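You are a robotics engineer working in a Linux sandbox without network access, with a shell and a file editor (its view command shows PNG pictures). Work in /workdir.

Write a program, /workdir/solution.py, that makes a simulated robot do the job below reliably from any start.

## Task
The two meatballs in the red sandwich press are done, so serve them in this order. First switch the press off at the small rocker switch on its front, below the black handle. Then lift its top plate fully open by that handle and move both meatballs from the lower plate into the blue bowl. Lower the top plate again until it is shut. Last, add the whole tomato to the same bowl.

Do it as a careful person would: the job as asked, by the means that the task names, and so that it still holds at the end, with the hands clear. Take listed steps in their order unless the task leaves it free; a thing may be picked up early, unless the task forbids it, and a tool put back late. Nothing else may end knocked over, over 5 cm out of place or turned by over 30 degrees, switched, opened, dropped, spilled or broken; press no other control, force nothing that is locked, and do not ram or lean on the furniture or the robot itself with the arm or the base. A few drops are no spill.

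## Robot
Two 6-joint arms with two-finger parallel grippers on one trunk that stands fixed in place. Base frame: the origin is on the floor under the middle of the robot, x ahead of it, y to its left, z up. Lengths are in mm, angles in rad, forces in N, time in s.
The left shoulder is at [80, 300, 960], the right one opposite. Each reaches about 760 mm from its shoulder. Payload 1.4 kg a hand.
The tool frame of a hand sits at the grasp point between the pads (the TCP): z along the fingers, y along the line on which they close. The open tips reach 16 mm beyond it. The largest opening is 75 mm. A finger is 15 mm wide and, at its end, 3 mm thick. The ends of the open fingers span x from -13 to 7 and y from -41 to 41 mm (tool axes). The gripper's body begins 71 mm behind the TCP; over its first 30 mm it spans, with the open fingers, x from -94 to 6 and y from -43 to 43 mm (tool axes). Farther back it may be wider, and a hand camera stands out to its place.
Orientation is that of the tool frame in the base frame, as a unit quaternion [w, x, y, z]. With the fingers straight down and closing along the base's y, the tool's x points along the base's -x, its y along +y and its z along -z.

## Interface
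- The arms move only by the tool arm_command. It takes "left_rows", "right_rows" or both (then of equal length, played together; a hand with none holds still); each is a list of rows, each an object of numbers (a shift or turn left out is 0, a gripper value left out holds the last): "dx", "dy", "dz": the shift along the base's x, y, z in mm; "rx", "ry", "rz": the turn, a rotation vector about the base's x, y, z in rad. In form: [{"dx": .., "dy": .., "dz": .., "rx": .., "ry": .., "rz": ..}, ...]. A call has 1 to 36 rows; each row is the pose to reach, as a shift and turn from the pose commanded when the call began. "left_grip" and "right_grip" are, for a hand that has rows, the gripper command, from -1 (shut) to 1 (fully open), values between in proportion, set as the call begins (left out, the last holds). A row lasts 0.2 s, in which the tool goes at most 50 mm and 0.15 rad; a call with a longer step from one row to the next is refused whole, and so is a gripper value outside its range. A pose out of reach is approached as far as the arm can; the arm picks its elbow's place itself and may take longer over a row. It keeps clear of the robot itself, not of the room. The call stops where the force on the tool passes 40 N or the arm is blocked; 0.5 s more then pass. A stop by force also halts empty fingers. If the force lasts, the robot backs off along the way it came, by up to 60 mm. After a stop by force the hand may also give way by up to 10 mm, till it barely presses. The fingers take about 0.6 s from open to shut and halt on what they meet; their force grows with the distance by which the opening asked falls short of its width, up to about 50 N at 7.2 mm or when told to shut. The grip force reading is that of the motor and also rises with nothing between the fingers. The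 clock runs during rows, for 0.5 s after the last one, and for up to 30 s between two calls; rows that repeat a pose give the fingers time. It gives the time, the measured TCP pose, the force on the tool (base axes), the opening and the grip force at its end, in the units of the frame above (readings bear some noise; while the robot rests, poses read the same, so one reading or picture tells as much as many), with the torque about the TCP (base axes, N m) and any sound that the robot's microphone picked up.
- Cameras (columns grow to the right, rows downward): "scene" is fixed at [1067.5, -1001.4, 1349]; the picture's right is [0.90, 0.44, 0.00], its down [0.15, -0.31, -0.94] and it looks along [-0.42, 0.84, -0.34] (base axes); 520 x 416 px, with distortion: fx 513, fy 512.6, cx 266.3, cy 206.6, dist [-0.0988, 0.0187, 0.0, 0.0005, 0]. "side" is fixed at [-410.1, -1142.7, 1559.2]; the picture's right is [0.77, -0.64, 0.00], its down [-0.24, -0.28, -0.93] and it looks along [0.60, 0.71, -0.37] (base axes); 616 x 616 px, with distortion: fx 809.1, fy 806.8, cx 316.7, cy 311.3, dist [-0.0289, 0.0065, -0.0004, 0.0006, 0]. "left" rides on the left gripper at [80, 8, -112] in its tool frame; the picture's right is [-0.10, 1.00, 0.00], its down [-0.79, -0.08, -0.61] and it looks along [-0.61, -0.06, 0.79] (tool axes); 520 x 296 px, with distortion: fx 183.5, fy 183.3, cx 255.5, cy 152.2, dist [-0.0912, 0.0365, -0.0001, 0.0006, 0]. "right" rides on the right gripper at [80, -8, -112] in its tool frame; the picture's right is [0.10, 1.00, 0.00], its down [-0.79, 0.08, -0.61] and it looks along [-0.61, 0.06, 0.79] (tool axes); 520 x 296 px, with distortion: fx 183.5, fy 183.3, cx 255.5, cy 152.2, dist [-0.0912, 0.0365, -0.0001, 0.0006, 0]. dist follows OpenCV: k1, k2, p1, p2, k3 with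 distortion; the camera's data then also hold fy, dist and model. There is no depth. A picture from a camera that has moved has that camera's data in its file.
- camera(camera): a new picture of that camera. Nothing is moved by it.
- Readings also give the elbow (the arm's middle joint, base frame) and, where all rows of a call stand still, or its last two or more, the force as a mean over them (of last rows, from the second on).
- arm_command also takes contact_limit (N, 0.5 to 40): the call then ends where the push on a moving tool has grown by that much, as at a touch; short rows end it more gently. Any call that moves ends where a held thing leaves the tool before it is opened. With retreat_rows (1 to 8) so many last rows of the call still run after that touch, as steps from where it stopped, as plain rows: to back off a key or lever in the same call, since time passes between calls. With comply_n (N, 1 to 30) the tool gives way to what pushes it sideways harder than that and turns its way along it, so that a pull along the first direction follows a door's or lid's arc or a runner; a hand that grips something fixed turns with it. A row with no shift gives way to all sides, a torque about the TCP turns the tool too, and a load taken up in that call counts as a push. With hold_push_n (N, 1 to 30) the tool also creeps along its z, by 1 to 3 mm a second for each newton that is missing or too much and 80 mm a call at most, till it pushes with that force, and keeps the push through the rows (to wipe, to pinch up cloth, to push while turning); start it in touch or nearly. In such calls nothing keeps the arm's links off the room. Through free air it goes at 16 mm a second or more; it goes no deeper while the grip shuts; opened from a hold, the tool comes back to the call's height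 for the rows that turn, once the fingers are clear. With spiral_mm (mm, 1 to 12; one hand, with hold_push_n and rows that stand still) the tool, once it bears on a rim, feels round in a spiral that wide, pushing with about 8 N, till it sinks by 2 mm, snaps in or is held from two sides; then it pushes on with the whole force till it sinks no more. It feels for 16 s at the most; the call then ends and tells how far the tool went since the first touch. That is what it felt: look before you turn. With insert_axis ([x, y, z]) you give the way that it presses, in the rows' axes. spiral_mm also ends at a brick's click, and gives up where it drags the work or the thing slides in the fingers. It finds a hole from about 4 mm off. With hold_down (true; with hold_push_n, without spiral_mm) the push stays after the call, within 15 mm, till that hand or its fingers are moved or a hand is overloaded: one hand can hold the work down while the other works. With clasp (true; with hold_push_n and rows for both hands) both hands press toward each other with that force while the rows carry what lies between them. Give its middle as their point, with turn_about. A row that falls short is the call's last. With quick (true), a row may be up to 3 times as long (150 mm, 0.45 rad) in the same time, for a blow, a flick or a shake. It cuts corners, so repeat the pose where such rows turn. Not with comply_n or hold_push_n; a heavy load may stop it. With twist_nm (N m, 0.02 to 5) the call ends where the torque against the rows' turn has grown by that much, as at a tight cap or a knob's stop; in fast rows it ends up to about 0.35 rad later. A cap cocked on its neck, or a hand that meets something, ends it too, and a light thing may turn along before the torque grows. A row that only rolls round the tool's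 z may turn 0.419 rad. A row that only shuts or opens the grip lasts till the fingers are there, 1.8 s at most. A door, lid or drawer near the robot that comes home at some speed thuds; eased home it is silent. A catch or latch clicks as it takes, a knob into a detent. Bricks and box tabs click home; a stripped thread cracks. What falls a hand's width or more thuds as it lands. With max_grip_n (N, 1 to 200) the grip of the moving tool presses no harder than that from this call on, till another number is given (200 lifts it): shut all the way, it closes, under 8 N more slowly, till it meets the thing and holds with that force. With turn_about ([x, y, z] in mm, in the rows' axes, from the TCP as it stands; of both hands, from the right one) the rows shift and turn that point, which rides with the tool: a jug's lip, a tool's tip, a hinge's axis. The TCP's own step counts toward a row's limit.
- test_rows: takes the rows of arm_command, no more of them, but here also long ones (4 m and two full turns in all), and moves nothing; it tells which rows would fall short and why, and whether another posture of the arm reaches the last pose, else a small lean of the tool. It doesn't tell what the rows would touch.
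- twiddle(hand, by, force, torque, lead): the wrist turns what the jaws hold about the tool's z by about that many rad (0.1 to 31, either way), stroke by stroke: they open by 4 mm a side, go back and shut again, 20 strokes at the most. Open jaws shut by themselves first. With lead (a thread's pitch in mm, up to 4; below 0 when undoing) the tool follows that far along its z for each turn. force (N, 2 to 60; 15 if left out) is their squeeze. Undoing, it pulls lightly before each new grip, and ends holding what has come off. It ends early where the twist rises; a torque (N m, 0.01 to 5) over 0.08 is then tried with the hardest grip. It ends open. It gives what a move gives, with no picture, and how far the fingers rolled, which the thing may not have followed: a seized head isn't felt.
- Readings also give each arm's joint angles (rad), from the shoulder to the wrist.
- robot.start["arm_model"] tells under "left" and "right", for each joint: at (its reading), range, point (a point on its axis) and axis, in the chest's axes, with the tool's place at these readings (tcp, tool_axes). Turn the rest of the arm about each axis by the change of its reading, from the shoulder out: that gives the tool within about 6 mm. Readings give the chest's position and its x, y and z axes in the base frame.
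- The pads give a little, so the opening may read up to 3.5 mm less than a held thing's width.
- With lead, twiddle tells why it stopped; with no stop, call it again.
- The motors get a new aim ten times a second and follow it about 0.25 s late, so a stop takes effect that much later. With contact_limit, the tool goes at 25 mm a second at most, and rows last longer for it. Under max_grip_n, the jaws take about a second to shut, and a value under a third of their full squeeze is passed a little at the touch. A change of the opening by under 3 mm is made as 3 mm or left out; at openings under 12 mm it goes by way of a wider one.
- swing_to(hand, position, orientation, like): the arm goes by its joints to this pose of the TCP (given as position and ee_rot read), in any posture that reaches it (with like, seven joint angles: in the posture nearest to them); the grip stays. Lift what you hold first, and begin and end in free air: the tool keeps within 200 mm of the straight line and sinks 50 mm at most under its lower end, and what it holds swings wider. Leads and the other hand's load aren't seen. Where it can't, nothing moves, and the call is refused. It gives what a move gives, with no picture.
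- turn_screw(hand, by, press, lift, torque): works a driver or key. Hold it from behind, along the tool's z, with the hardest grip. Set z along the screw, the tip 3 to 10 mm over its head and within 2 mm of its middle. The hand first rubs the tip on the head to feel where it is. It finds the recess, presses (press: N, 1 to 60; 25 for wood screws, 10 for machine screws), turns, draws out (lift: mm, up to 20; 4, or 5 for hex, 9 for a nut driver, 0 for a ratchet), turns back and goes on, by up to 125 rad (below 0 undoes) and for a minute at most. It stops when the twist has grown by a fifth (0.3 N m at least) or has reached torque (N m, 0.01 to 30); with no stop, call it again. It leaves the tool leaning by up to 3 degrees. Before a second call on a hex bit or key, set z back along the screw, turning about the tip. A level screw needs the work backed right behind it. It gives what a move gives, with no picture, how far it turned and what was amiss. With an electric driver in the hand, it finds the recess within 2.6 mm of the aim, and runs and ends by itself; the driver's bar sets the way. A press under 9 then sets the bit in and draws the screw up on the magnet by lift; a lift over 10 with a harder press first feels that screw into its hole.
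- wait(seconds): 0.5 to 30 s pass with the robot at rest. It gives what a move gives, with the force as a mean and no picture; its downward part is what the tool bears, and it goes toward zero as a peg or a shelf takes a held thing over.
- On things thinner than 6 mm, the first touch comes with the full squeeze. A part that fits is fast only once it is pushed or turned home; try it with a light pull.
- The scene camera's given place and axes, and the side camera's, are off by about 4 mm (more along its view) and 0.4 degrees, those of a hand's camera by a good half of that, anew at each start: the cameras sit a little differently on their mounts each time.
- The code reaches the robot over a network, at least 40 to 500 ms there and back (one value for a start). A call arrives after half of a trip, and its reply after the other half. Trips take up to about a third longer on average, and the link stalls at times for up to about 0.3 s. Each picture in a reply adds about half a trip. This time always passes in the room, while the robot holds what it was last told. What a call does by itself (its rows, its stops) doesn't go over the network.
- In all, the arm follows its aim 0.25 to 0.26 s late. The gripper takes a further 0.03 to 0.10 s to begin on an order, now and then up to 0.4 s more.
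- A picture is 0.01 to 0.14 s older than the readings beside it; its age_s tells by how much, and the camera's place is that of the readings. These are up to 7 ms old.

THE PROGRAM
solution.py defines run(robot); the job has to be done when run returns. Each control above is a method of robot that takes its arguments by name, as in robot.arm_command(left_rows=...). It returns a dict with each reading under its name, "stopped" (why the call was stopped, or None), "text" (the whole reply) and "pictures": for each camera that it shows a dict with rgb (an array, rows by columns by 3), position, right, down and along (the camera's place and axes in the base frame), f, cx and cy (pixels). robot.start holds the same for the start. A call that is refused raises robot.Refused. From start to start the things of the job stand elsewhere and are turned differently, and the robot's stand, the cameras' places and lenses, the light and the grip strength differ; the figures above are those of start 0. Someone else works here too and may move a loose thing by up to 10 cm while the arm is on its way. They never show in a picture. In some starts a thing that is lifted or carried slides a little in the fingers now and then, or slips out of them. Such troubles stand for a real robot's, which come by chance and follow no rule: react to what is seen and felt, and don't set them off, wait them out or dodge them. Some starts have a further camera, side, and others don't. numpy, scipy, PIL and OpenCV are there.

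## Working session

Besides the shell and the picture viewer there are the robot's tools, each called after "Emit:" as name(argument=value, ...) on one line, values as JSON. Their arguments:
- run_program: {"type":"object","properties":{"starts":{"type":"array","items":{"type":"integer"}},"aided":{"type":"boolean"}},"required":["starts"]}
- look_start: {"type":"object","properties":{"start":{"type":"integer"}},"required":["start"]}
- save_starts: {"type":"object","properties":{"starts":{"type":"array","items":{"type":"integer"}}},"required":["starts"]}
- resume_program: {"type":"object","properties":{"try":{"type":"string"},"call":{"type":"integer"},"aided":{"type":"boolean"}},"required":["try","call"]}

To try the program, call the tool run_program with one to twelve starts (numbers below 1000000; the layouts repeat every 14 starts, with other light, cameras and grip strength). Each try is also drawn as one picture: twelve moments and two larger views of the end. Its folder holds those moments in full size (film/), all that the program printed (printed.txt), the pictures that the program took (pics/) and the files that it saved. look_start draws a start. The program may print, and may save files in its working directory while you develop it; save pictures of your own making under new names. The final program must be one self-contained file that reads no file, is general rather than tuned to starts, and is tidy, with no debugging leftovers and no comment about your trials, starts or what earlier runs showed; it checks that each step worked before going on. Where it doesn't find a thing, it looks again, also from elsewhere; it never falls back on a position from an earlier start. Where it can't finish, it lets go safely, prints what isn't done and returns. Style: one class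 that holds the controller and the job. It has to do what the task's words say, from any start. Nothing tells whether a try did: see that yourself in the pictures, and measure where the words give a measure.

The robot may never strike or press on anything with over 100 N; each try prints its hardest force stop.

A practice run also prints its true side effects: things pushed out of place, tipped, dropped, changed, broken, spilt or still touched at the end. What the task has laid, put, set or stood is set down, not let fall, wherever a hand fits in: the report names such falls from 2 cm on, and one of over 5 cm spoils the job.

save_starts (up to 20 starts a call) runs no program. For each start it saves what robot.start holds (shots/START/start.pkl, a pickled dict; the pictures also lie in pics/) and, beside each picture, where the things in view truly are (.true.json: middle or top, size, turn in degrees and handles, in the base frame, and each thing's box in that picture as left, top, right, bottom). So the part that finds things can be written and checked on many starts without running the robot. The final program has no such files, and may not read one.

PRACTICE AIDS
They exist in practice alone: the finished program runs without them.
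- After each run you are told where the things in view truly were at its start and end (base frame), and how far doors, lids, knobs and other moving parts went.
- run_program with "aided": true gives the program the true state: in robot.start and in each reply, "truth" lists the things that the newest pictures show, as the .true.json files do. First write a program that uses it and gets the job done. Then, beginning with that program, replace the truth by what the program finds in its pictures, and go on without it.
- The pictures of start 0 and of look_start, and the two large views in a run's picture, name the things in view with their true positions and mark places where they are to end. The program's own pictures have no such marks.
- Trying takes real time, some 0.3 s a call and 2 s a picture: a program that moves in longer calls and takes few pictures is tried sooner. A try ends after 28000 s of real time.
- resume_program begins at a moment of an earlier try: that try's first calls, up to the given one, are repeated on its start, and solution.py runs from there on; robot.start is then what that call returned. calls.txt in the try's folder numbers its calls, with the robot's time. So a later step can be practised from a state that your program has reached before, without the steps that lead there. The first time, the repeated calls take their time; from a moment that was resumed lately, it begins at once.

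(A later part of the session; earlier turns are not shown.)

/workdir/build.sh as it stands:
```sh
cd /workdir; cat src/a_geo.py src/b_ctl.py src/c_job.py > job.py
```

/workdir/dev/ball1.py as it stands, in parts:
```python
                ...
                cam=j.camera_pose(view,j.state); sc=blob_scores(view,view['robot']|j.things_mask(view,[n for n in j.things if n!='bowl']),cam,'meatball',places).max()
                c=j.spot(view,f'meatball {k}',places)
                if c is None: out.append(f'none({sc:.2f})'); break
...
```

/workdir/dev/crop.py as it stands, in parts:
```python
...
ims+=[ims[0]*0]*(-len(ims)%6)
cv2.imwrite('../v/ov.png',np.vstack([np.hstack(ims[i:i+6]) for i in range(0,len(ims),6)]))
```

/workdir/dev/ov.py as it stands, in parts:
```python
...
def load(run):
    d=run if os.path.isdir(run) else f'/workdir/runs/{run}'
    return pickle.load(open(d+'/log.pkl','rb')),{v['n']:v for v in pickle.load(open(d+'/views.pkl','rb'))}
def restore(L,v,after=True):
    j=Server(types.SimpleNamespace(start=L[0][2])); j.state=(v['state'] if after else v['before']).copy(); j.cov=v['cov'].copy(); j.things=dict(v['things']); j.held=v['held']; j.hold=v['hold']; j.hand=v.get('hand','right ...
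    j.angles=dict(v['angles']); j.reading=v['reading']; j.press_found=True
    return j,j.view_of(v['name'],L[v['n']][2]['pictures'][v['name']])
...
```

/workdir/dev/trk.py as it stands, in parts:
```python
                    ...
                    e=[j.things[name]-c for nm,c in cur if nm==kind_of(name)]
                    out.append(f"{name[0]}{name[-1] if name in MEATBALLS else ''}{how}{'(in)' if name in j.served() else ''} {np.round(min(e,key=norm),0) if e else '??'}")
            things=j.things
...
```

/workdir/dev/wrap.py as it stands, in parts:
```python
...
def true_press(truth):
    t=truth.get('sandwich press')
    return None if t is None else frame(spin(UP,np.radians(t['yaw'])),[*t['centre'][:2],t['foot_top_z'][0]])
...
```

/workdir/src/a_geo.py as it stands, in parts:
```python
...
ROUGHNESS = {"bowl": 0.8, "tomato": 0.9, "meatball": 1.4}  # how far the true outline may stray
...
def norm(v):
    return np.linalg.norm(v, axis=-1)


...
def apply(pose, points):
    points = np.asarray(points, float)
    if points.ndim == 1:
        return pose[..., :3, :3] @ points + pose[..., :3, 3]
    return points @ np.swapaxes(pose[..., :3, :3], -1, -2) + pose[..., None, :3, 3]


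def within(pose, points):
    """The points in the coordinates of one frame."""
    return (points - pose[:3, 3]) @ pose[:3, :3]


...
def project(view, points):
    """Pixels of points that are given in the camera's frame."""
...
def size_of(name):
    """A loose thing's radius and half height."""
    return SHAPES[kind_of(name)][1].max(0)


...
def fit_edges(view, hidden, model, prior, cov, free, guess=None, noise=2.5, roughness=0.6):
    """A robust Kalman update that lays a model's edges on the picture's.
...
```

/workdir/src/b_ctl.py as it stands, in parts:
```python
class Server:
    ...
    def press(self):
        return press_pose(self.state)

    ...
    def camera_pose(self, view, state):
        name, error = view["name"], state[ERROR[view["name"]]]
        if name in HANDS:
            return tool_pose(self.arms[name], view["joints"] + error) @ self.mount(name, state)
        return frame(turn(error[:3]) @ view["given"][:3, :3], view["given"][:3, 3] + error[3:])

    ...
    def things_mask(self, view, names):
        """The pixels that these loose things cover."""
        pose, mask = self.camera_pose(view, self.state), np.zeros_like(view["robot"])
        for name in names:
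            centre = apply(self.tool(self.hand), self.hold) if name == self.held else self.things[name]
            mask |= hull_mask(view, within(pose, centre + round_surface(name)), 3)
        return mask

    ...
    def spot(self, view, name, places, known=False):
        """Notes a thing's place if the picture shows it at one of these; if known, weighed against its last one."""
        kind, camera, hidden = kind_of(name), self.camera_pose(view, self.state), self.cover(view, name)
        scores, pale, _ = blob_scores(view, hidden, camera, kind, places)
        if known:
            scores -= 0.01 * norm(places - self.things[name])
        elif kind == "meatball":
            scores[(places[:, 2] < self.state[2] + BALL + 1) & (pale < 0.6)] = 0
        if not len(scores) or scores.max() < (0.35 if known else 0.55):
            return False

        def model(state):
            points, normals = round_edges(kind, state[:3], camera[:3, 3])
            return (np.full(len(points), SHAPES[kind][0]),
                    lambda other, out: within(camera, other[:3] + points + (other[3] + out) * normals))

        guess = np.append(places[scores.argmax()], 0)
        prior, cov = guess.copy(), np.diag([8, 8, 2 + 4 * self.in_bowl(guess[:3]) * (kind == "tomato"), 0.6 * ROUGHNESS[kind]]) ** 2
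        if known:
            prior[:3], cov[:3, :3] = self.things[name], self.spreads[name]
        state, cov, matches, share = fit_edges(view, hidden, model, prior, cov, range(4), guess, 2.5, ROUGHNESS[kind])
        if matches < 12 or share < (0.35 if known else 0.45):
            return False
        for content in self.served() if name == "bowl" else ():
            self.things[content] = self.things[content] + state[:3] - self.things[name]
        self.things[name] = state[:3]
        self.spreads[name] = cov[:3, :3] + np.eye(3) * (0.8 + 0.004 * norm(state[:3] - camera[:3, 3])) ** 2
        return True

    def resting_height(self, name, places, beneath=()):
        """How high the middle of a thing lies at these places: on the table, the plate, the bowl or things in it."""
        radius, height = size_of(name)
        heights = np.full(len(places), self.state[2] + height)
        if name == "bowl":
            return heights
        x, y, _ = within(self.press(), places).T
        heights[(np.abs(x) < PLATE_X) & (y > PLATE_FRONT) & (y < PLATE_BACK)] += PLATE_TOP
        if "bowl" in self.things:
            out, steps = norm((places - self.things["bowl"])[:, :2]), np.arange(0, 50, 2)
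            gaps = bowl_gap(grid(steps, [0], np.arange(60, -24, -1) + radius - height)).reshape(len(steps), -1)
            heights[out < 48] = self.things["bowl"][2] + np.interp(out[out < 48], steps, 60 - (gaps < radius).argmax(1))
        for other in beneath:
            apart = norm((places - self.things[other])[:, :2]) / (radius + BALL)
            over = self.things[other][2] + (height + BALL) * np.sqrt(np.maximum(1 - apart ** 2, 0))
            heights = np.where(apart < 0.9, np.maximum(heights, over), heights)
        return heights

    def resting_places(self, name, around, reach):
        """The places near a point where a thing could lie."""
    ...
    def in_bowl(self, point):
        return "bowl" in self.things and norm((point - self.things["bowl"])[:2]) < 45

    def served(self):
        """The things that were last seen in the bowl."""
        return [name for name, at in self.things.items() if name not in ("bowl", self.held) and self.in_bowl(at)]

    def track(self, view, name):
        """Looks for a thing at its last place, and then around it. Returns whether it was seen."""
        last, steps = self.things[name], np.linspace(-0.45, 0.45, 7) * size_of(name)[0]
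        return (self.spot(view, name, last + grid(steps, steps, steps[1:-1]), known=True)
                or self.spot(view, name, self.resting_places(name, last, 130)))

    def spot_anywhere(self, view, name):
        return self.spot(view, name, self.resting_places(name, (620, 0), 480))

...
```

```bash
cd /workdir/dev; python trk.py 007_start4 007_start8 2>&1 | tail -70; cat ../runs/007_start4/printed.txt | tail -20; cat ../shots/4/*scene*.true.json | head -c 2500
```

```text
007_start4 146  bt [ 4. -0. -3.] m1t [ 1. -6. -2.] m2t(in) [6. 2. 0.]
007_start4 149  bt [ 4.  0. -3.] m1t [ 2. -6. -2.] m2t(in) [ 5.  2. -1.]
007_start4 152  m1t [ 2. -4. -2.]
007_start4 154  m1t [ 2. -4. -2.]
007_start4 156  m1t [ 1. -4. -1.]
007_start4 159  bt [ 4. -1. -3.] m1t [ 3. -4. -2.] m2t(in) [6. 1. 0.]
007_start4 161  bt [ 4. -1. -3.] m1t [ 3. -5. -3.] m2t(in) [ 6.  1. -1.]
007_start4 163  bt [ 5. -0. -3.] m1t [ 2. -6. -1.] m2t(in) [ 7.  1. -1.]
007_start4 165  bt [ 5. -0. -3.] m1t [ 1. -7. -1.] m2t(in) [ 7.  2. -2.]
007_start4 168  bt [ 4. -1. -3.] m1t [ 2. -8. -0.] m2t(in) [ 7.  2. -1.]
007_start4 171  bt [ 4. -1. -3.] m1t [ 0. -7.  0.] m2t(in) [ 7.  1. -1.]
007_start4 174  m1t [ 1. -5.  0.] m2a [559.  90. -59.]
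007_start4 176  m1t [ 0. -5.  1.]
007_start4 178  m1t [-1. -5.  2.]
007_start4 180  m1t [-2. -4.  3.]
007_start4 184 held bt [ 2.  0. -2.] m1a(in) [ 4.  2. -1.]
007_start4 186 held bt [ 2.  1. -2.] m1a(in) [ 8.  7. -0.]
007_start4 188 held bt [ 1.  1. -2.] m1a(in) [ 5.  4. -0.]
007_start4 190 held bt [ 2.  1. -2.] m1a(in) [ 4.  3. -0.]
007_start4 194 held bt [14.  5. -3.] m1a(in) [ 6. -1.  1.]
007_start4 196 held bt [12.  2. -4.] m1a(in) [11. -2.  1.]
007_start4 198 held bt [11.  2. -3.]
007_start4 200 held bt [10.  0. -3.]
007_start4 203 held bt [ 8.  1. -4.] m1a(in) [ 7. -2.  0.]
007_start4 205 held bt [ 5.  1. -3.] m1a(in) [7. 3. 1.]
007_start4 207 held bt [ 3.  1. -3.]
007_start4 209 held bt [ 2.  1. -2.]
007_start4 211 held bt [ 2.  1. -2.]
007_start4 213 held bt [ 2.  1. -2.]
007_start4 219  bt [ 6. -1. -3.] m1a [-25.   1.  47.] m2a [476. 500.  -3.]
007_start4 221  bt [ 5. -0. -3.] m1t(in) [ 6. -1.  1.]
007_start4 223  bt [ 5. -0. -3.] m1t(in) [ 7. -2.  1.] m2t [372. 418.  -3.]
007_start4 225  bt [ 4.  0. -3.] m1t(in) [ 7. -0.  1.] m2a [-276.  409.   -5.]
007_start4 228  bt [ 3.  1. -3.] m1t(in) [3. 0. 2.] m2a(in) [ 9. 17. -1.]
007_start4 231  bt [ 4.  0. -2.] m1a [497. 472.  -3.] m2t(in) [ 4. -1.  2.]
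007_start4 235  bt [ 5.  0. -3.] m1t [531. 498.  -4.] m2t(in) [ 5. -0.  2.]
007_start4 238  bt [ 6.  1. -3.] m1a [ 170. -163.   -4.] m2t(in) [5. 0. 1.]
007_start4 241  bt [ 5.  1. -3.] m1t [ 301. -145.   -4.] m2t(in) [ 5. -1.  2.]
007_start4 244  bt [ 5. -0. -4.] m1a [374. 427.  -3.] m2t(in) [ 5. -2.  2.]
007_start8 54  ba [10. -1. -3.] m1a [ 1.  6. -0.]
007_start8 57  ta [312. 271.  -2.]
007_start8 59  m1a [42. 20.  2.]
007_start8 62  bt [ 6.  1. -3.] ta [ 2. -1. -1.] m1t [ -1. -11.   1.] m2a [  1. -12.   0.]
007_start8 64  bt [ 5. -1. -3.] m1t [ -1. -11.   1.] m2t [ 0. -7.  2.]
007_start8 67  m1t [-6. -2.  1.]
007_start8 69  m1t [-5. -1.  0.]
007_start8 72  bt [ 3.  0. -3.] tt [ 1. -2. -1.] m1t [-4. -1.  0.] m2t [ 2. -6. -0.]
007_start8 74  bt [ 4. -1. -2.] m1t [-3.  2.  2.] m2t [ 2. -8. -2.]
007_start8 77  m1t [-3. -0.  1.]
007_start8 79  m1t [-3. -0.  1.]
007_start8 82  bt [ 4.  0. -2.] tt [ 2. -2. -1.] m1t [-3. -0.  1.] m2t [ 2. -9. -1.]
007_start8 84  bt [ 3. -2. -2.] tt [ 1.  0. -3.] m1t [-4.  2.  1.] m2t [ 1. -9. -1.]
007_start8 87  m1t [-4.  0.  1.]
007_start8 89  m1t [-4.  0.  0.]
007_start8 92  bt [ 3. -0. -2.] tt [ 1.  0. -3.] m1t [-4.  0.  1.] m2t [ 1. -9. -1.]
007_start8 94  bt [ 3. -1. -2.] m1t [-4.  2.  1.] m2t [ 1. -8. -1.]
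007_start8 97  m1t [-3. -0.  1.]
007_start8 99  m1t [-3. -1.  1.]
007_start8 102  bt [ 5. -1. -0.] tt [ 3.  0. -2.] m1t [-3. -1.  1.] m2t [ 1. -9.  0.]
007_start8 104  bt [ 4. -2. -2.] m1t [-3.  0.  2.] m2t [  1. -10.  -0.]
007_start8 107  m1t [-4. -1.  1.]
007_start8 109  m1t [-4. -0. -0.]
007_start8 112  bt [ 5.  1. -2.] tt [ 3.  0. -2.] m1t [-3.  0. -0.] m2t [  1. -11.   1.]
007_start8 114  m1t [-3.  1.  1.] m2t [  2. -11.   1.]
007_start8 117  m1t [-4.  0. -0.]
007_start8 119  m1t [-4. -0.  0.]
007_start8 122  bt [ 6.  0. -2.] tt [ 2. -0. -2.] m1t [-3.  0.  0.] m2t [  1. -11.   1.]
007_start8 124  bt [ 5. -1. -3.] m1t [-3.  1.  0.] m2t [ 1. -7.  4.]
007_start8 127  m1t [-3. -0.  1.]
007_start8 129  m1t [-3. -0.  0.]
    raise RuntimeError(f"the {kind_of(name)} is out of reach")
RuntimeError: the meatball is out of reach
Stopped: the meatball is out of reach. Not done: move the meatballs into the bowl; shut the top plate; add the tomato to the bowl; take the hand clear.
 calls 245cat: '../shots/4/*scene*.true.json': No such file or directory
```

```bash
cd /workdir/dev; python - <<'E'
from ov import *
import json
L,V=load('007_start4')
for i in (0,100,146,171,180,244):
    for k in range(i,-1,-1):
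        if any(t['name']=='sandwich press' for t in L[k][2].get('truth',[])): break
    print(k)
    for t in L[k][2]['truth']:
        if i==0 or t['name'] in('sandwich press','meatball'): print('  ',json.dumps(t))
E
ls ../shots; ls ../shots/* | head -30
```

```text
0
   {"name": "sandwich press switch", "centre": [530.0, 2.0, 767.0], "handles": [[530.0, 2.0, 760.0]], "moves": "turns", "axis": [0.57, -0.82, 0.0], "pivot": [532.0, 3.0, 768.0], "now": 7.0, "shut_open": [-7.0, 7.0]}
   {"name": "sandwich press plate", "centre": [564.0, 160.0, 851.0], "handles": [[433.0, 68.0, 864.0]], "moves": "turns", "axis": [-0.57, 0.82, 0.0], "pivot": [676.0, 238.0, 811.0], "now": 7.4, "shut_open": [0.0, 100.0]}
   {"name": "meatball", "centre": [559.0, 64.0, 815.0], "size": [34.0, 34.0, 34.0], "yaw": -28.0, "tilt": 0, "foot_top_z": [798.0, 832.0]}
   {"name": "blue rice bowl", "centre": [588.0, -133.0, 768.0], "size": [112.0, 112.0, 56.0], "yaw": 130.0, "tilt": 0, "foot_top_z": [740.0, 796.0]}
   {"name": "meatball", "centre": [506.0, 136.0, 815.0], "size": [34.0, 34.0, 34.0], "yaw": -168.0, "tilt": 0, "foot_top_z": [798.0, 832.0]}
   {"name": "tomato", "centre": [366.0, -194.0, 766.0], "size": [66.0, 66.0, 51.0], "yaw": 28.0, "tilt": 0, "foot_top_z": [740.0, 791.0]}
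   {"name": "sandwich press", "centre": [579.0, 171.0, 774.0], "size": [300.0, 263.0, 67.0], "yaw": -55.0, "tilt": 0, "foot_top_z": [740.0, 807.0]}
   {"name": "sandwich press cord", "centre": [707.0, 331.0, 775.0], "corners": [[803.0, 307.0, 755.0], [699.0, 399.0, 791.0], [638.0, 365.0, 775.0], [689.0, 247.0, 754.0]], "top_z": 792.0}
   {"name": "sandwich press plug", "centre": [800.0, 350.0, 754.0], "size": [26.0, 24.0, 28.0], "yaw": -90.0, "tilt": 0, "foot_top_z": [740.0, 768.0]}
100
   {"name": "meatball", "centre": [589.0, -131.0, 761.0], "size": [34.0, 34.0, 34.0], "yaw": -64.0, "tilt": 0, "foot_top_z": [744.0, 778.0]}
   {"name": "meatball", "centre": [506.0, 136.0, 815.0], "size": [34.0, 34.0, 34.0], "yaw": -168.0, "tilt": 0, "foot_top_z": [798.0, 832.0]}
   {"name": "sandwich press", "centre": [580.0, 171.0, 774.0], "size": [300.0, 263.0, 67.0], "yaw": -55.0, "tilt": 0, "foot_top_z": [740.0, 807.0]}
146
   {"name": "meatball", "centre": [589.0, -131.0, 761.0], "size": [34.0, 34.0, 34.0], "yaw": -64.0, "tilt": 0, "foot_top_z": [744.0, 778.0]}
   {"name": "meatball", "centre": [506.0, 136.0, 815.0], "size": [34.0, 34.0, 34.0], "yaw": -168.0, "tilt": 0, "foot_top_z": [798.0, 832.0]}
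   {"name": "sandwich press", "centre": [580.0, 171.0, 774.0], "size": [300.0, 263.0, 67.0], "yaw": -55.0, "tilt": 0, "foot_top_z": [740.0, 807.0]}
171
   {"name": "meatball", "centre": [589.0, -131.0, 761.0], "size": [34.0, 34.0, 34.0], "yaw": -64.0, "tilt": 0, "foot_top_z": [744.0, 778.0]}
   {"name": "meatball", "centre": [506.0, 136.0, 815.0], "size": [34.0, 34.0, 34.0], "yaw": -168.0, "tilt": 0, "foot_top_z": [798.0, 832.0]}
   {"name": "sandwich press", "centre": [580.0, 171.0, 774.0], "size": [300.0, 263.0, 67.0], "yaw": -55.0, "tilt": 0, "foot_top_z": [740.0, 807.0]}
180
   {"name": "meatball", "centre": [589.0, -131.0, 761.0], "size": [34.0, 34.0, 34.0], "yaw": -64.0, "tilt": 0, "foot_top_z": [744.0, 778.0]}
   {"name": "meatball", "centre": [506.0, 136.0, 815.0], "size": [34.0, 34.0, 34.0], "yaw": -168.0, "tilt": 0, "foot_top_z": [798.0, 832.0]}
   {"name": "sandwich press", "centre": [580.0, 171.0, 774.0], "size": [300.0, 263.0, 67.0], "yaw": -55.0, "tilt": 0, "foot_top_z": [740.0, 807.0]}
244
   {"name": "meatball", "centre": [586.0, -127.0, 759.0], "size": [34.0, 34.0, 34.0], "yaw": -124.0, "tilt": 105, "foot_top_z": [733.0, 785.0]}
   {"name": "meatball", "centre": [557.0, -145.0, 761.0], "size": [34.0, 34.0, 34.0], "yaw": 169.0, "tilt": 0, "foot_top_z": [744.0, 778.0]}
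   {"name": "sandwich press", "centre": [580.0, 171.0, 774.0], "size": [300.0, 263.0, 67.0], "yaw": -55.0, "tilt": 0, "foot_top_z": [740.0, 807.0]}
0
1
10
11
12
13
14
15
16
17
18
19
2
3
4
5
6
7
8
9
../shots/0:
pics
start.pkl

../shots/1:
pics
start.pkl

../shots/10:
pics
start.pkl

../shots/11:
pics
start.pkl

../shots/12:
pics
start.pkl

../shots/13:
pics
start.pkl

../shots/14:
pics
start.pkl

../shots/15:
pics
```

```bash
cd /workdir/dev; python crop.py 007_start4 meatball 146 152 159 168 171 174 176 178 180 186 225 228
```

```text
(no output)
```

View /workdir/v/ov.png

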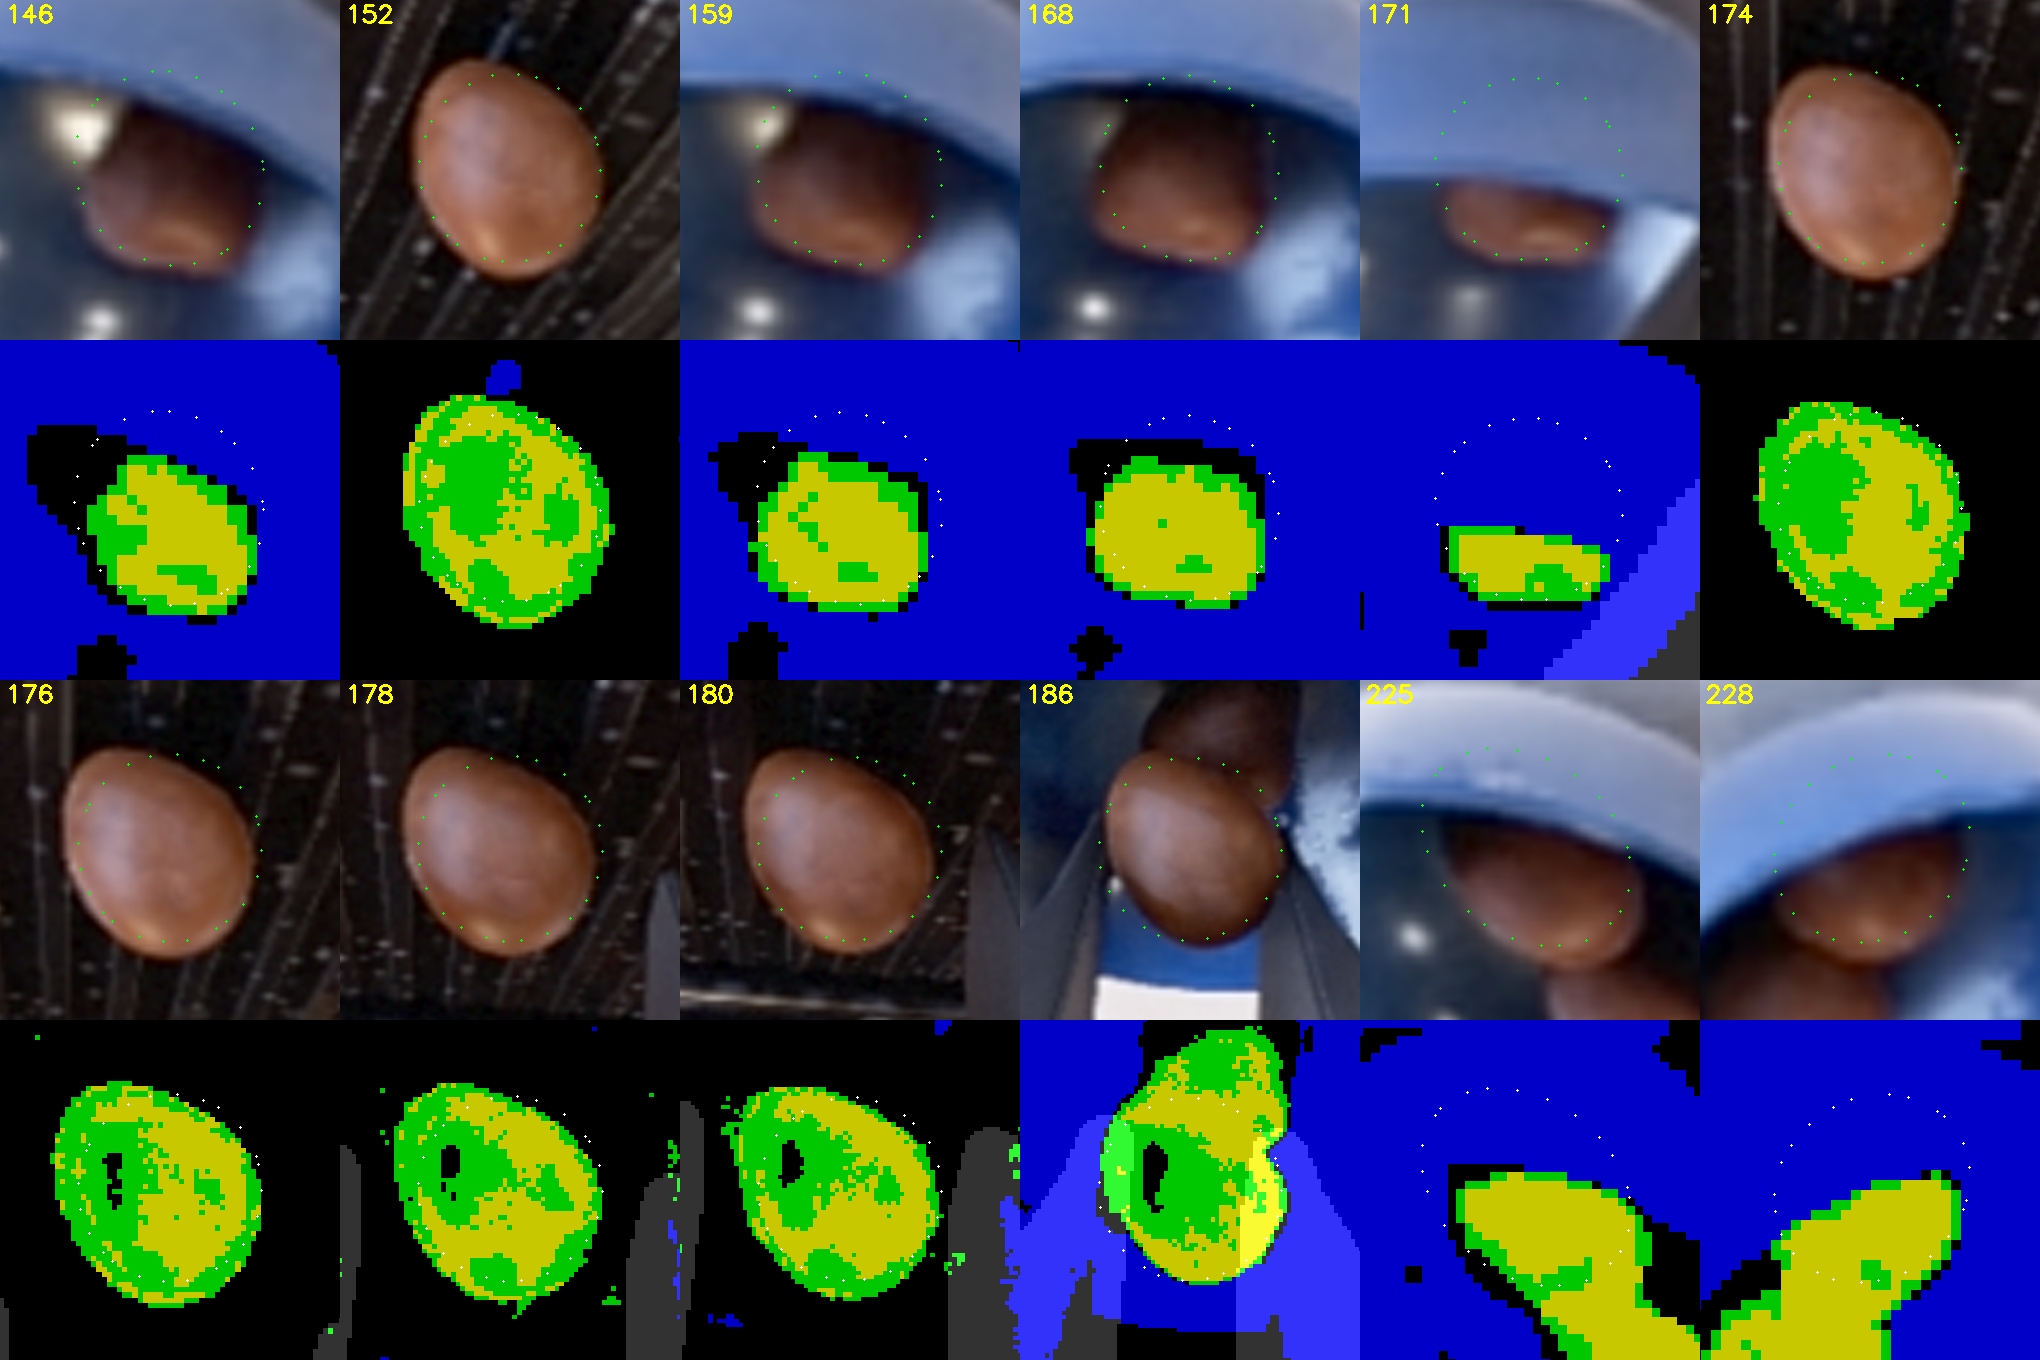

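```bash
cd /workdir; python - <<'E'
import re
p='src/b_ctl.py'; s=open(p).read()
old=s[s.index("        guess = np.append(places[scores.argmax()], 0)"):s.index("    def resting_height(")]
new='''        guess = np.append(places[scores.argmax()], 0)
        prior, cov = guess.copy(), np.diag([8, 8, 5 if name != "bowl" and self.in_bowl(guess[:3]) else 1.5, 3]) ** 2.0
        if known and norm((guess[:3] - self.things[name])[:2]) < 0.25 * size_of(name)[0] + 5:
            prior[:2], cov[:2, :2] = self.things[name][:2], self.spreads[name]
        state, cov, matches, share = fit_edges(view, hidden, model, prior, cov, range(4), guess, 2.5, ROUGHNESS[kind])
        if matches < 12 or share < (0.35 if known else 0.45) or abs(state[3]) > 5:
            return False
        for content in self.served() if name == "bowl" else ():
            self.things[content] = self.things[content] + state[:3] - self.things[name]
        self.things[name] = state[:3]
        self.spreads[name] = cov[:2, :2] + np.eye(2) * (0.8 + 0.006 * norm(state[:3] - camera[:3, 3])) ** 2
        self.dbg = state[3], matches, share, scores.max()
        return True

'''
s=s.replace(old,new)
old=s[s.index("    def track("):s.index("    def spot_anywhere(")]
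new='''    def track(self, view, name):
        """Looks for a thing at its last place, and then around it. Returns whether it was seen."""
        last = self.things[name]
        return (self.spot(view, name, self.resting_places(name, last, 0.5 * size_of(name)[0]), known=True)
                or self.spot(view, name, self.resting_places(name, last, 130)))

'''
s=s.replace(old,new)
s=s.replace("scores -= 0.01 * norm(places - self.things[name])","scores -= 0.1 * norm(places - self.things[name]) / size_of(name)[0]")
open(p,'w').write(s)
E
sh build.sh; cd dev; sed -i 's/np.eye(3)\*6/np.eye(2)*6/' ov.py; python - <<'E'
s=open('trk.py').read()
s=s.replace("""if e else '??'}")""","""if e else '??'} r{j.dbg[0]:+.1f}")""")
open('trk.py','w').write(s)
E
python trk.py 007_start4 007_start8 2>&1 | cut -c8-
```

```text
rt4 60  ba [ 4.  0. -1.] r-1.7 m1a [ 1.  3. -0.] r+4.5 m2a [ 1.  2. -1.] r+3.7
rt4 63  m1t [ 1.  4. -0.] r+1.8 m2t [ 1.  3. -1.] r+2.2
rt4 65  m1t [ 1.  5. -0.] r+2.1 m2t [ 0.  4. -1.] r+2.0
rt4 67  m1t [ 1.  5. -1.] r+1.4 m2t [-0.  4. -0.] r+1.8
rt4 69  m1t [ 0.  5. -0.] r+1.1 m2t [-0.  4. -1.] r+1.6
rt4 71  m1t [ 1.  5. -1.] r+1.2 m2t [-0.  4. -0.] r+1.4
rt4 76 held bt [ 3.  1. -1.] r+0.1
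rt4 78 held bt [ 2.  1. -1.] r+0.8
rt4 80 held bt [ 2.  1. -1.] r+0.2
rt4 82 held bt [ 1.  4. -2.] r-1.9
rt4 87  bt [ 2.  0. -1.] r-0.0 m1a [ 2. -3. -1.] r+1.8 m2a(in) [9. 3. 0.] r-1.2
rt4 89  bt [ 3.  0. -1.] r-0.9 m1t [ 2.  1. -0.] r+3.7 m2t(in) [8. 1. 1.] r-1.7
rt4 91  bt [ 2. -2. -1.] r-0.3 m1t [ 3.  2. -0.] r+3.5 m2t(in) [7. 1. 1.] r-0.8
rt4 93  bt [14.  3. -1.] r-4.6 m1t [ 3.  3. -0.] r+4.6
rt4 96  bt [ 0. -2. -0.] r-0.7 m1t [ 2.  3. -0.] r+3.1 m2t(in) [5. 1. 1.] r-1.0
rt4 99  bt [ 2. -1. -0.] r-0.5 m1t [ 3.  3. -0.] r+2.4 m2t(in) [6. 3. 1.] r-1.3
rt4 102  bt [ 2. -1. -1.] r-0.7 m1t [ 2.  1. -1.] r+2.0 m2t(in) [ 5.  3. -1.] r+0.1
rt4 105  bt [ 2.  1. -0.] r-1.6 m2t(in) [ 3.  4. -2.] r+0.5
rt4 108  bt [ 2. -1. -1.] r-0.6 m1t [ 3.  0. -1.] r+2.1 m2t(in) [5. 2. 2.] r-0.8
rt4 110  bt [ 2. -0. -1.] r-0.7 m1t [ 2.  1. -0.] r+3.4 m2t(in) [4. 1. 1.] r-0.8
rt4 112  bt [ 2. -1. -1.] r-0.5 m1t [ 2.  2. -0.] r+3.3 m2t(in) [4. 1. 2.] r-0.6
rt4 114  bt [12. -1. -1.] r-4.0 m1t [ 3.  3. -0.] r+2.9 m2t(in) [10. -2. -5.] r-0.8
rt4 117  bt [ 6. -1. -1.] r-0.8 m1t [ 3.  3. -0.] r+3.4 m2t(in) [ 4.  0. -0.] r+0.3
rt4 120  bt [ 4. -1. -1.] r-0.8 m1t [ 4.  3. -0.] r+3.0 m2t(in) [ 2. -1.  0.] r+0.3
rt4 123  bt [ 2. -2. -1.] r-0.3 m1t [ 3.  2. -1.] r+3.9 m2t(in) [ 2. -0.  3.] r-0.4
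rt4 126  m1t [ 3.  3. -0.] r+1.8 m2a [553.  86. -59.] r-3.3
rt4 128  m1t [ 4.  2. -0.] r+1.6 m2t [686. 100. -59.] r-3.2
rt4 130  m1t [ 4.  3. -0.] r+1.5
rt4 132  m1t [ 4.  3. -0.] r+1.0
rt4 134  m1t [ 4.  4. -0.] r+0.8
rt4 137  bt [ 3. -0. -0.] r-1.3 m1t [ 4.  3. -1.] r+1.7 m2a(in) [4. 1. 1.] r-0.1
rt4 139  bt [ 3.  1. -1.] r-1.4 m1t [ 2.  3. -1.] r+3.9 m2t(in) [ 4.  2. -0.] r-0.7
rt4 141  bt [ 2. -1. -1.] r-0.9 m1t [ 2.  4. -0.] r+1.0 m2t(in) [3. 1. 1.] r-0.3
rt4 143  bt [ 1. -0. -1.] r-0.5 m1t [ 2.  2. -1.] r+3.9 m2t(in) [3. 2. 1.] r-0.7
rt4 146  bt [ 1. -0. -1.] r-0.6 m1t [ 2.  4. -0.] r+2.8 m2t(in) [4. 2. 3.] r-1.1
rt4 149  bt [ 2. -1. -1.] r-0.8 m1t [ 3.  4. -1.] r+2.2 m2t(in) [4. 1. 0.] r-0.4
rt4 152  m1t [ 2.  2. -1.] r+2.1
rt4 154  m1t [ 2.  3. -0.] r+1.9
rt4 156  m1t [ 2.  3. -0.] r+1.5
rt4 159  bt [ 2. -2. -1.] r-0.6 m1t [ 3.  3. -0.] r+3.3 m2t(in) [5. 1. 2.] r-1.0
rt4 161  bt [ 2. -1. -1.] r-0.4 m1t [ 2.  2. -1.] r+4.0 m2t(in) [5. 2. 0.] r-0.7
rt4 163  bt [ 2. -2. -1.] r-0.7 m1t [ 3.  2. -1.] r+2.6 m2t(in) [ 5.  0. -0.] r+0.0
rt4 165  bt [ 2. -0. -1.] r-0.6 m1t [ 2.  2. -0.] r+3.6 m2t(in) [5. 2. 0.] r-0.9
rt4 168  bt [ 2. -2. -1.] r-0.4 m1t [ 3.  2. -0.] r+2.9 m2t(in) [5. 1. 1.] r-0.6
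rt4 171  bt [ 1. -1. -1.] r-0.8 m1t [ 3.  2. -1.] r+2.7 m2t(in) [4. 0. 0.] r-0.4
rt4 174  m1t [ 3.  2. -0.] r+1.8 m2a [558.  90. -59.] r-1.2
rt4 176  m1t [ 4.  2. -0.] r+1.6
rt4 178  m1t [ 5.  2. -0.] r+1.4
rt4 180  m1t [ 5.  3. -0.] r+1.1
rt4 184 held bt [ 0. -1. -0.] r-0.9 m1a(in) [3. 2. 1.] r-0.2
rt4 186 held bt [ 0. -0. -1.] r-0.9 m1a(in) [7. 5. 2.] r+0.3
rt4 188 held bt [ 0. -0. -1.] r-1.0 m1a(in) [4. 3. 1.] r-0.5
rt4 190 held bt [-0. -1. -0.] r-1.6 m1a(in) [3. 2. 2.] r-0.7
rt4 194 held bt [ 2. -2. -0.] r-0.5 m1a(in) [ 3. -2.  4.] r+0.0
rt4 196 held bt [ 3.  1. -0.] r-0.6 m1a(in) [ 8. -1.  5.] r+0.7
rt4 198 held bt [ 3.  1. -1.] r-0.2
rt4 200 held bt [ 2.  1. -1.] r-0.1
rt4 203 held bt [ 3. -1. -1.] r-0.5 m1a(in) [ 4. -2.  4.] r+0.5
rt4 205 held bt [ 2. -0. -1.] r-0.6 m1a(in) [6. 3. 5.] r+0.9
rt4 207 held bt [-1. -1. -0.] r-1.4
rt4 209 held bt [-0. -0. -0.] r-1.1
rt4 211 held bt [ 0. -0. -1.] r-1.2
rt4 213 held bt [ 0.  0. -1.] r-1.3
rt4 219  bt [ 3. -1. -1.] r-0.5 m1a(in) [-26.   0.  47.] r-0.0 m2a [476. 500.  -3.] r-0.8
rt4 221  bt [ 5.  1. -1.] r-1.5 m1t(in) [ 5. -1.  3.] r-0.5 m2t [604. 559.  -4.] r-3.4
rt4 223  bt [ 3. -1. -1.] r-0.5 m1t(in) [ 3. -2.  4.] r+0.8 m2t [595. 565.  -4.] r-2.9
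rt4 225  bt [ 2.  1. -1.] r-0.3 m1t(in) [4. 1. 6.] r-1.2 m2a [-276.  409.   -5.] r+0.1
rt4 228  bt [ 3. -0. -1.] r-0.6 m1t(in) [2. 0. 2.] r+0.6 m2a(in) [4. 9. 3.] r-3.8
rt4 231  bt [ 2. -0. -1.] r-0.6 m1t(in) [1. 1. 3.] r+0.5 m2a [497. 471.  -3.] r-0.9
rt4 235  bt [ 2. -0. -1.] r-1.0 m1t(in) [ 1. -1.  3.] r+0.5 m2t [541. 496.  -3.] r-2.6
rt4 238  bt [ 4. -1. -0.] r-0.9 m1t(in) [ 3. -2.  2.] r+1.6 m2a [ 170. -163.   -4.] r+0.1
rt4 241  bt [ 3. -0. -1.] r-0.7 m1t(in) [ 3. -1.  4.] r+1.5 m2t [ 302. -144.   -3.] r-0.7
rt4 244  bt [ 3. -1. -1.] r-0.8 m1t(in) [ 2. -2.  3.] r+2.2 m2a [374. 427.  -3.] r+0.3
rt8 54  ba [ 7. -1. -2.] r-0.6 m1a [ 2.  1. -1.] r+3.8
rt8 57  ta [313. 268.  -1.] r-3.3
rt8 59  m1a [42. 20.  1.] r+1.1
rt8 62  bt [ 4.  0. -1.] r-0.3 ta [ 2. -1. -1.] r-0.5 m1t [ 1. -4.  2.] r+3.9 m2a [  1. -12.  -0.] r+0.4
rt8 64  bt [ 7. -1. -1.] r-1.5 m1t [ 2. -3.  2.] r+4.9 m2t [ 1. -3.  0.] r+0.3
rt8 67  m1t [-2. -0.  0.] r+1.0
rt8 69  m1t [-2.  0.  1.] r+0.3
rt8 72  bt [ 2. -1. -1.] r-0.7 tt [ 1. -3. -1.] r-0.1 m1t [2. 1. 1.] r+4.5 m2t [ 2. -5. -1.] r+1.4
rt8 74  ba [12.  1. -2.] r-3.5 m1t [1. 2. 1.] r+3.0 m2t [ 1. -1. -0.] r+3.3
rt8 77  m1t [-1.  1.  1.] r+0.6
rt8 79  m1t [-1.  1.  1.] r+0.7
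rt8 82  bt [ 2. -1.  0.] r-0.7 tt [ 2. -3. -1.] r-0.3 m1t [3. 1. 1.] r+4.4 m2t [ 2. -3. -1.] r+1.2
rt8 84  bt [ 1. -2. -1.] r+0.2 tt [ 0. -0. -1.] r+0.1 m1t [1. 3. 1.] r+3.4 m2t [ 1. -1. -0.] r+4.1
rt8 87  m1t [-1.  2.  1.] r+0.4
rt8 89  m1t [-2.  2.  1.] r+1.4
rt8 92  bt [ 2. -1. -0.] r-0.7 tt [ 1. -2. -1.] r-0.1 m1t [2. 2. 1.] r+4.5 m2t [ 1. -2. -1.] r+0.2
rt8 94  bt [ 1. -1. -1.] r-0.7 m1t [-0. -1.  2.] r+4.9 m2t [ 2.  0. -0.] r+3.7
rt8 97  m1t [-2. -0.  1.] r+0.1
rt8 99  m1t [-2. -0.  1.] r+0.2
rt8 102  bt [ 4. -1.  0.] r-0.5 tt [ 2. -2. -0.] r-0.5 m1t [ 0. -0.  1.] r+2.8 m2t [ 2. -1. -1.] r+0.7
rt8 104  bt [ 4. -1. -1.] r-1.3 m1t [ 0. -1.  1.] r+3.2 m2t [ 2. -1. -0.] r+3.0
rt8 107  m1t [-3. -0.  0.] r+0.9
rt8 109  m1t [-4.  0.  0.] r+0.6
rt8 112  bt [ 4.  1. -0.] r-1.5 tt [ 2. -1. -0.] r-0.3 m1t [ 2. -0.  1.] r+3.7 m2t [ 2. -3. -1.] r+0.3
rt8 114  m1t [ 2. -2.  1.] r+4.9 m2t [ 4. -2. -0.] r+1.6
rt8 117  m1t [-2. -0. -0.] r+1.1
rt8 119  m1t [-3.  0.  1.] r+0.4
rt8 122  bt [ 5. -0. -0.] r-0.5 tt [ 2. -2. -1.] r-0.2 m1t [2. 0. 1.] r+3.7 m2t [ 2. -3. -1.] r+0.7
rt8 124  bt [13.  1. -2.] r-4.2 m1t [ 2. -1.  1.] r+4.6 m2t [ 3. -0. -0.] r+0.9
rt8 127  m1t [-1. -1.  0.] r+0.8
rt8 129  m1t [-2. -0.  1.] r+0.0
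```

```bash
cd /workdir/dev; cat > fp.py <<'E'
from ov import *
from wrap import true_press
# fp.py run... : what spot_anywhere takes for a thing when the real ones are masked out
ims=[]
for run in sys.argv[2:]:
    L,V=load(run); tr={}
    for i,(n,k,o) in enumerate(L):
        for t in o.get('truth',[]): tr[t['name']]=t
        if i in V and V[i]['aligned'] and i%int(sys.argv[1])==0:
            j,view=restore(L,V[i]); P=true_press(tr)
            cur=[(t['name'].split()[-1],apply(j.press(),within(P,np.array(t['centre'])))) for t in o['truth'] if t['name'].split()[-1] in('meatball','bowl','tomato')]
            for kind in('meatball 9','tomato','bowl'):
                j.held=None; j.things={(nm if nm!='meatball' else f'meatball {k}'):c for k,(nm,c) in enumerate(cur)}
                v=dict(view)
                if kind in j.things: v['robot']=v['robot']|j.things_mask(v,[kind]); del j.things[kind]
                if j.spot_anywhere(v,kind):
                    cam=j.camera_pose(v,j.state); x=within(cam,j.things[kind]); p=project(v,x)
                    print(run,i,v['name'],kind,j.things[kind].round(),'range',int(norm(x)),np.round(j.dbg,2))
                    r=max(int(v['f']*size_of(kind)[0]*4/x[2]),16); S=200
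                    M=np.array([[S/2/r,0,S/2-p[0]*S/2/r],[0,S/2/r,S/2-p[1]*S/2/r]])
                    im=cv2.warpAffine((255*(v['rgb'][...,::-1]/255.)**0.7).astype(np.uint8),M,(S,S),flags=cv2.INTER_CUBIC)
                    cv2.putText(im,f'{i} {kind[:4]} {int(norm(x))}',(5,15),0,.5,(0,255,255),1); cv2.drawMarker(im,(S//2,S//2),(0,255,0),cv2.MARKER_CROSS,6); ims.append(im)
if ims:
    ims+=[ims[0]*0]*(-len(ims)%8)
    cv2.imwrite('../v/ov.png',np.vstack([np.hstack(ims[i:i+8]) for i in range(0,len(ims),8)]))
E
python fp.py 1 007_start4 007_start8
```

```text
007_start4 5 right meatball 9 [282. 302. 756.] range 587 [-0.  19.   0.6  0.8]
007_start4 7 right meatball 9 [ 818. -286.  756.] range 482 [-2.1 24.   0.5  0.6]
007_start4 38 left meatball 9 [ 916. -239.  754.] range 792 [ 0.2 26.   1.   0.9]
007_start4 38 left bowl [ 981. -103.  766.] range 798 [-1.1 23.   0.5  0.7]
007_start4 40 left meatball 9 [ 934. -235.  754.] range 799 [-0.8 24.   0.9  1. ]
007_start4 47 scene meatball 9 [288. 312. 754.] range 1554 [-0.  14.   0.6  0.7]
007_start4 51 scene meatball 9 [514. 475. 754.] range 1540 [ 0.4 26.   0.7  0.8]
007_start4 80 right bowl [1035. -386.  766.] range 627 [-2.5 13.   0.5  0.8]
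007_start4 89 right meatball 9 [752. 483. 755.] range 825 [-0.1 13.   0.5  0.6]
007_start4 102 right meatball 9 [ 586. -293.  755.] range 309 [ 0.5 19.   0.5  0.7]
007_start4 110 right meatball 9 [279. 314. 755.] range 500 [-1.  17.   0.8  1. ]
007_start4 114 right meatball 9 [274. 312. 755.] range 428 [ 0.2 16.   0.7  1. ]
007_start4 118 scene meatball 9 [289. -23. 755.] range 1425 [ 0.4 14.   0.5  0.6]
007_start4 121 scene meatball 9 [920. 475. 755.] range 1442 [-0.  13.   0.5  0.6]
007_start4 123 right meatball 9 [281.  92. 755.] range 474 [ 0.9 15.   0.5  0.9]
007_start4 126 right meatball 9 [1052.  223.  755.] range 719 [-3.3 20.   0.5  0.7]
007_start4 137 right meatball 9 [ 874. -259.  755.] range 542 [-3.2 43.   0.9  0.7]
007_start4 143 right meatball 9 [275. 326. 755.] range 545 [ 0.9 20.   0.8  1. ]
007_start4 146 right meatball 9 [748. 128. 755.] range 543 [-0.9 21.   0.6  0.7]
007_start4 147 scene meatball 9 [920. 475. 756.] range 1442 [ 0.  13.   0.5  0.6]
007_start4 165 right meatball 9 [ 873. -258.  756.] range 634 [-3.5 44.   0.9  0.7]
007_start4 168 right meatball 9 [1092.  444.  756.] range 1008 [ 0.2 32.   0.7  0.6]
007_start4 174 right meatball 9 [1057.  228.  756.] range 721 [-1.2 15.   0.6  0.9]
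007_start4 184 right meatball 9 [ 627. -261.  756.] range 207 [-4.3 19.   0.6  0.8]
007_start4 194 right meatball 9 [ 824. -280.  756.] range 506 [-0.9 24.   0.5  0.6]
007_start4 203 right meatball 9 [ 873. -272.  756.] range 539 [ 0.9 30.   0.6  0.7]
007_start4 219 right meatball 9 [1056.  375.  756.] range 910 [-0.8 27.   0.6  0.8]
007_start4 221 right meatball 9 [965. 294. 756.] range 729 [-2.7 23.   0.5  0.6]
007_start4 223 right meatball 9 [951. 287. 756.] range 792 [-4.2 26.   0.6  0.7]
007_start4 225 right meatball 9 [275. 265. 756.] range 471 [ 0.1 17.   0.7  1. ]
007_start4 228 right meatball 9 [ 862. -290.  756.] range 495 [-0.6 12.   0.5  0.6]
007_start4 231 right meatball 9 [1076.  345.  757.] range 962 [-0.9 19.   0.7  0.8]
007_start4 232 scene meatball 9 [291. -37. 756.] range 1420 [-0.8 19.   0.6  0.7]
007_start4 235 right meatball 9 [752. 129. 756.] range 607 [-0.9 18.   0.6  0.7]
007_start4 238 right meatball 9 [ 750. -289.  756.] range 520 [ 0.1 24.   0.5  0.6]
007_start4 241 right meatball 9 [ 886. -269.  756.] range 582 [-1.2 28.   0.6  0.6]
007_start4 244 right meatball 9 [954. 302. 756.] range 882 [ 0.3 21.   0.7  0.8]
007_start8 12 right meatball 9 [816. 156. 754.] range 490 [ 0.6 27.   0.6  0.8]
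007_start8 14 right meatball 9 [811. 153. 754.] range 448 [ 1.4 24.   0.5  0.8]
007_start8 16 right meatball 9 [850. 189. 753.] range 483 [ 0.5 30.   0.6  0.9]
007_start8 18 right meatball 9 [833. 175. 754.] range 453 [ 1.6 24.   0.5  0.9]
007_start8 25 right meatball 9 [825. 164. 753.] range 502 [ 0.  30.   0.6  0.9]
007_start8 32 left meatball 9 [ 786. -175.  809.] range 621 [-3.6 36.   0.8  0.7]
007_start8 54 right meatball 9 [788. 124. 756.] range 585 [-0.1 16.   0.6  0.9]
007_start8 84 right meatball 9 [967. 237. 757.] range 775 [ 0.7 20.   0.8  0.9]
007_start8 124 right meatball 9 [988. 281. 758.] range 745 [-0.3 20.   0.6  0.6]
```

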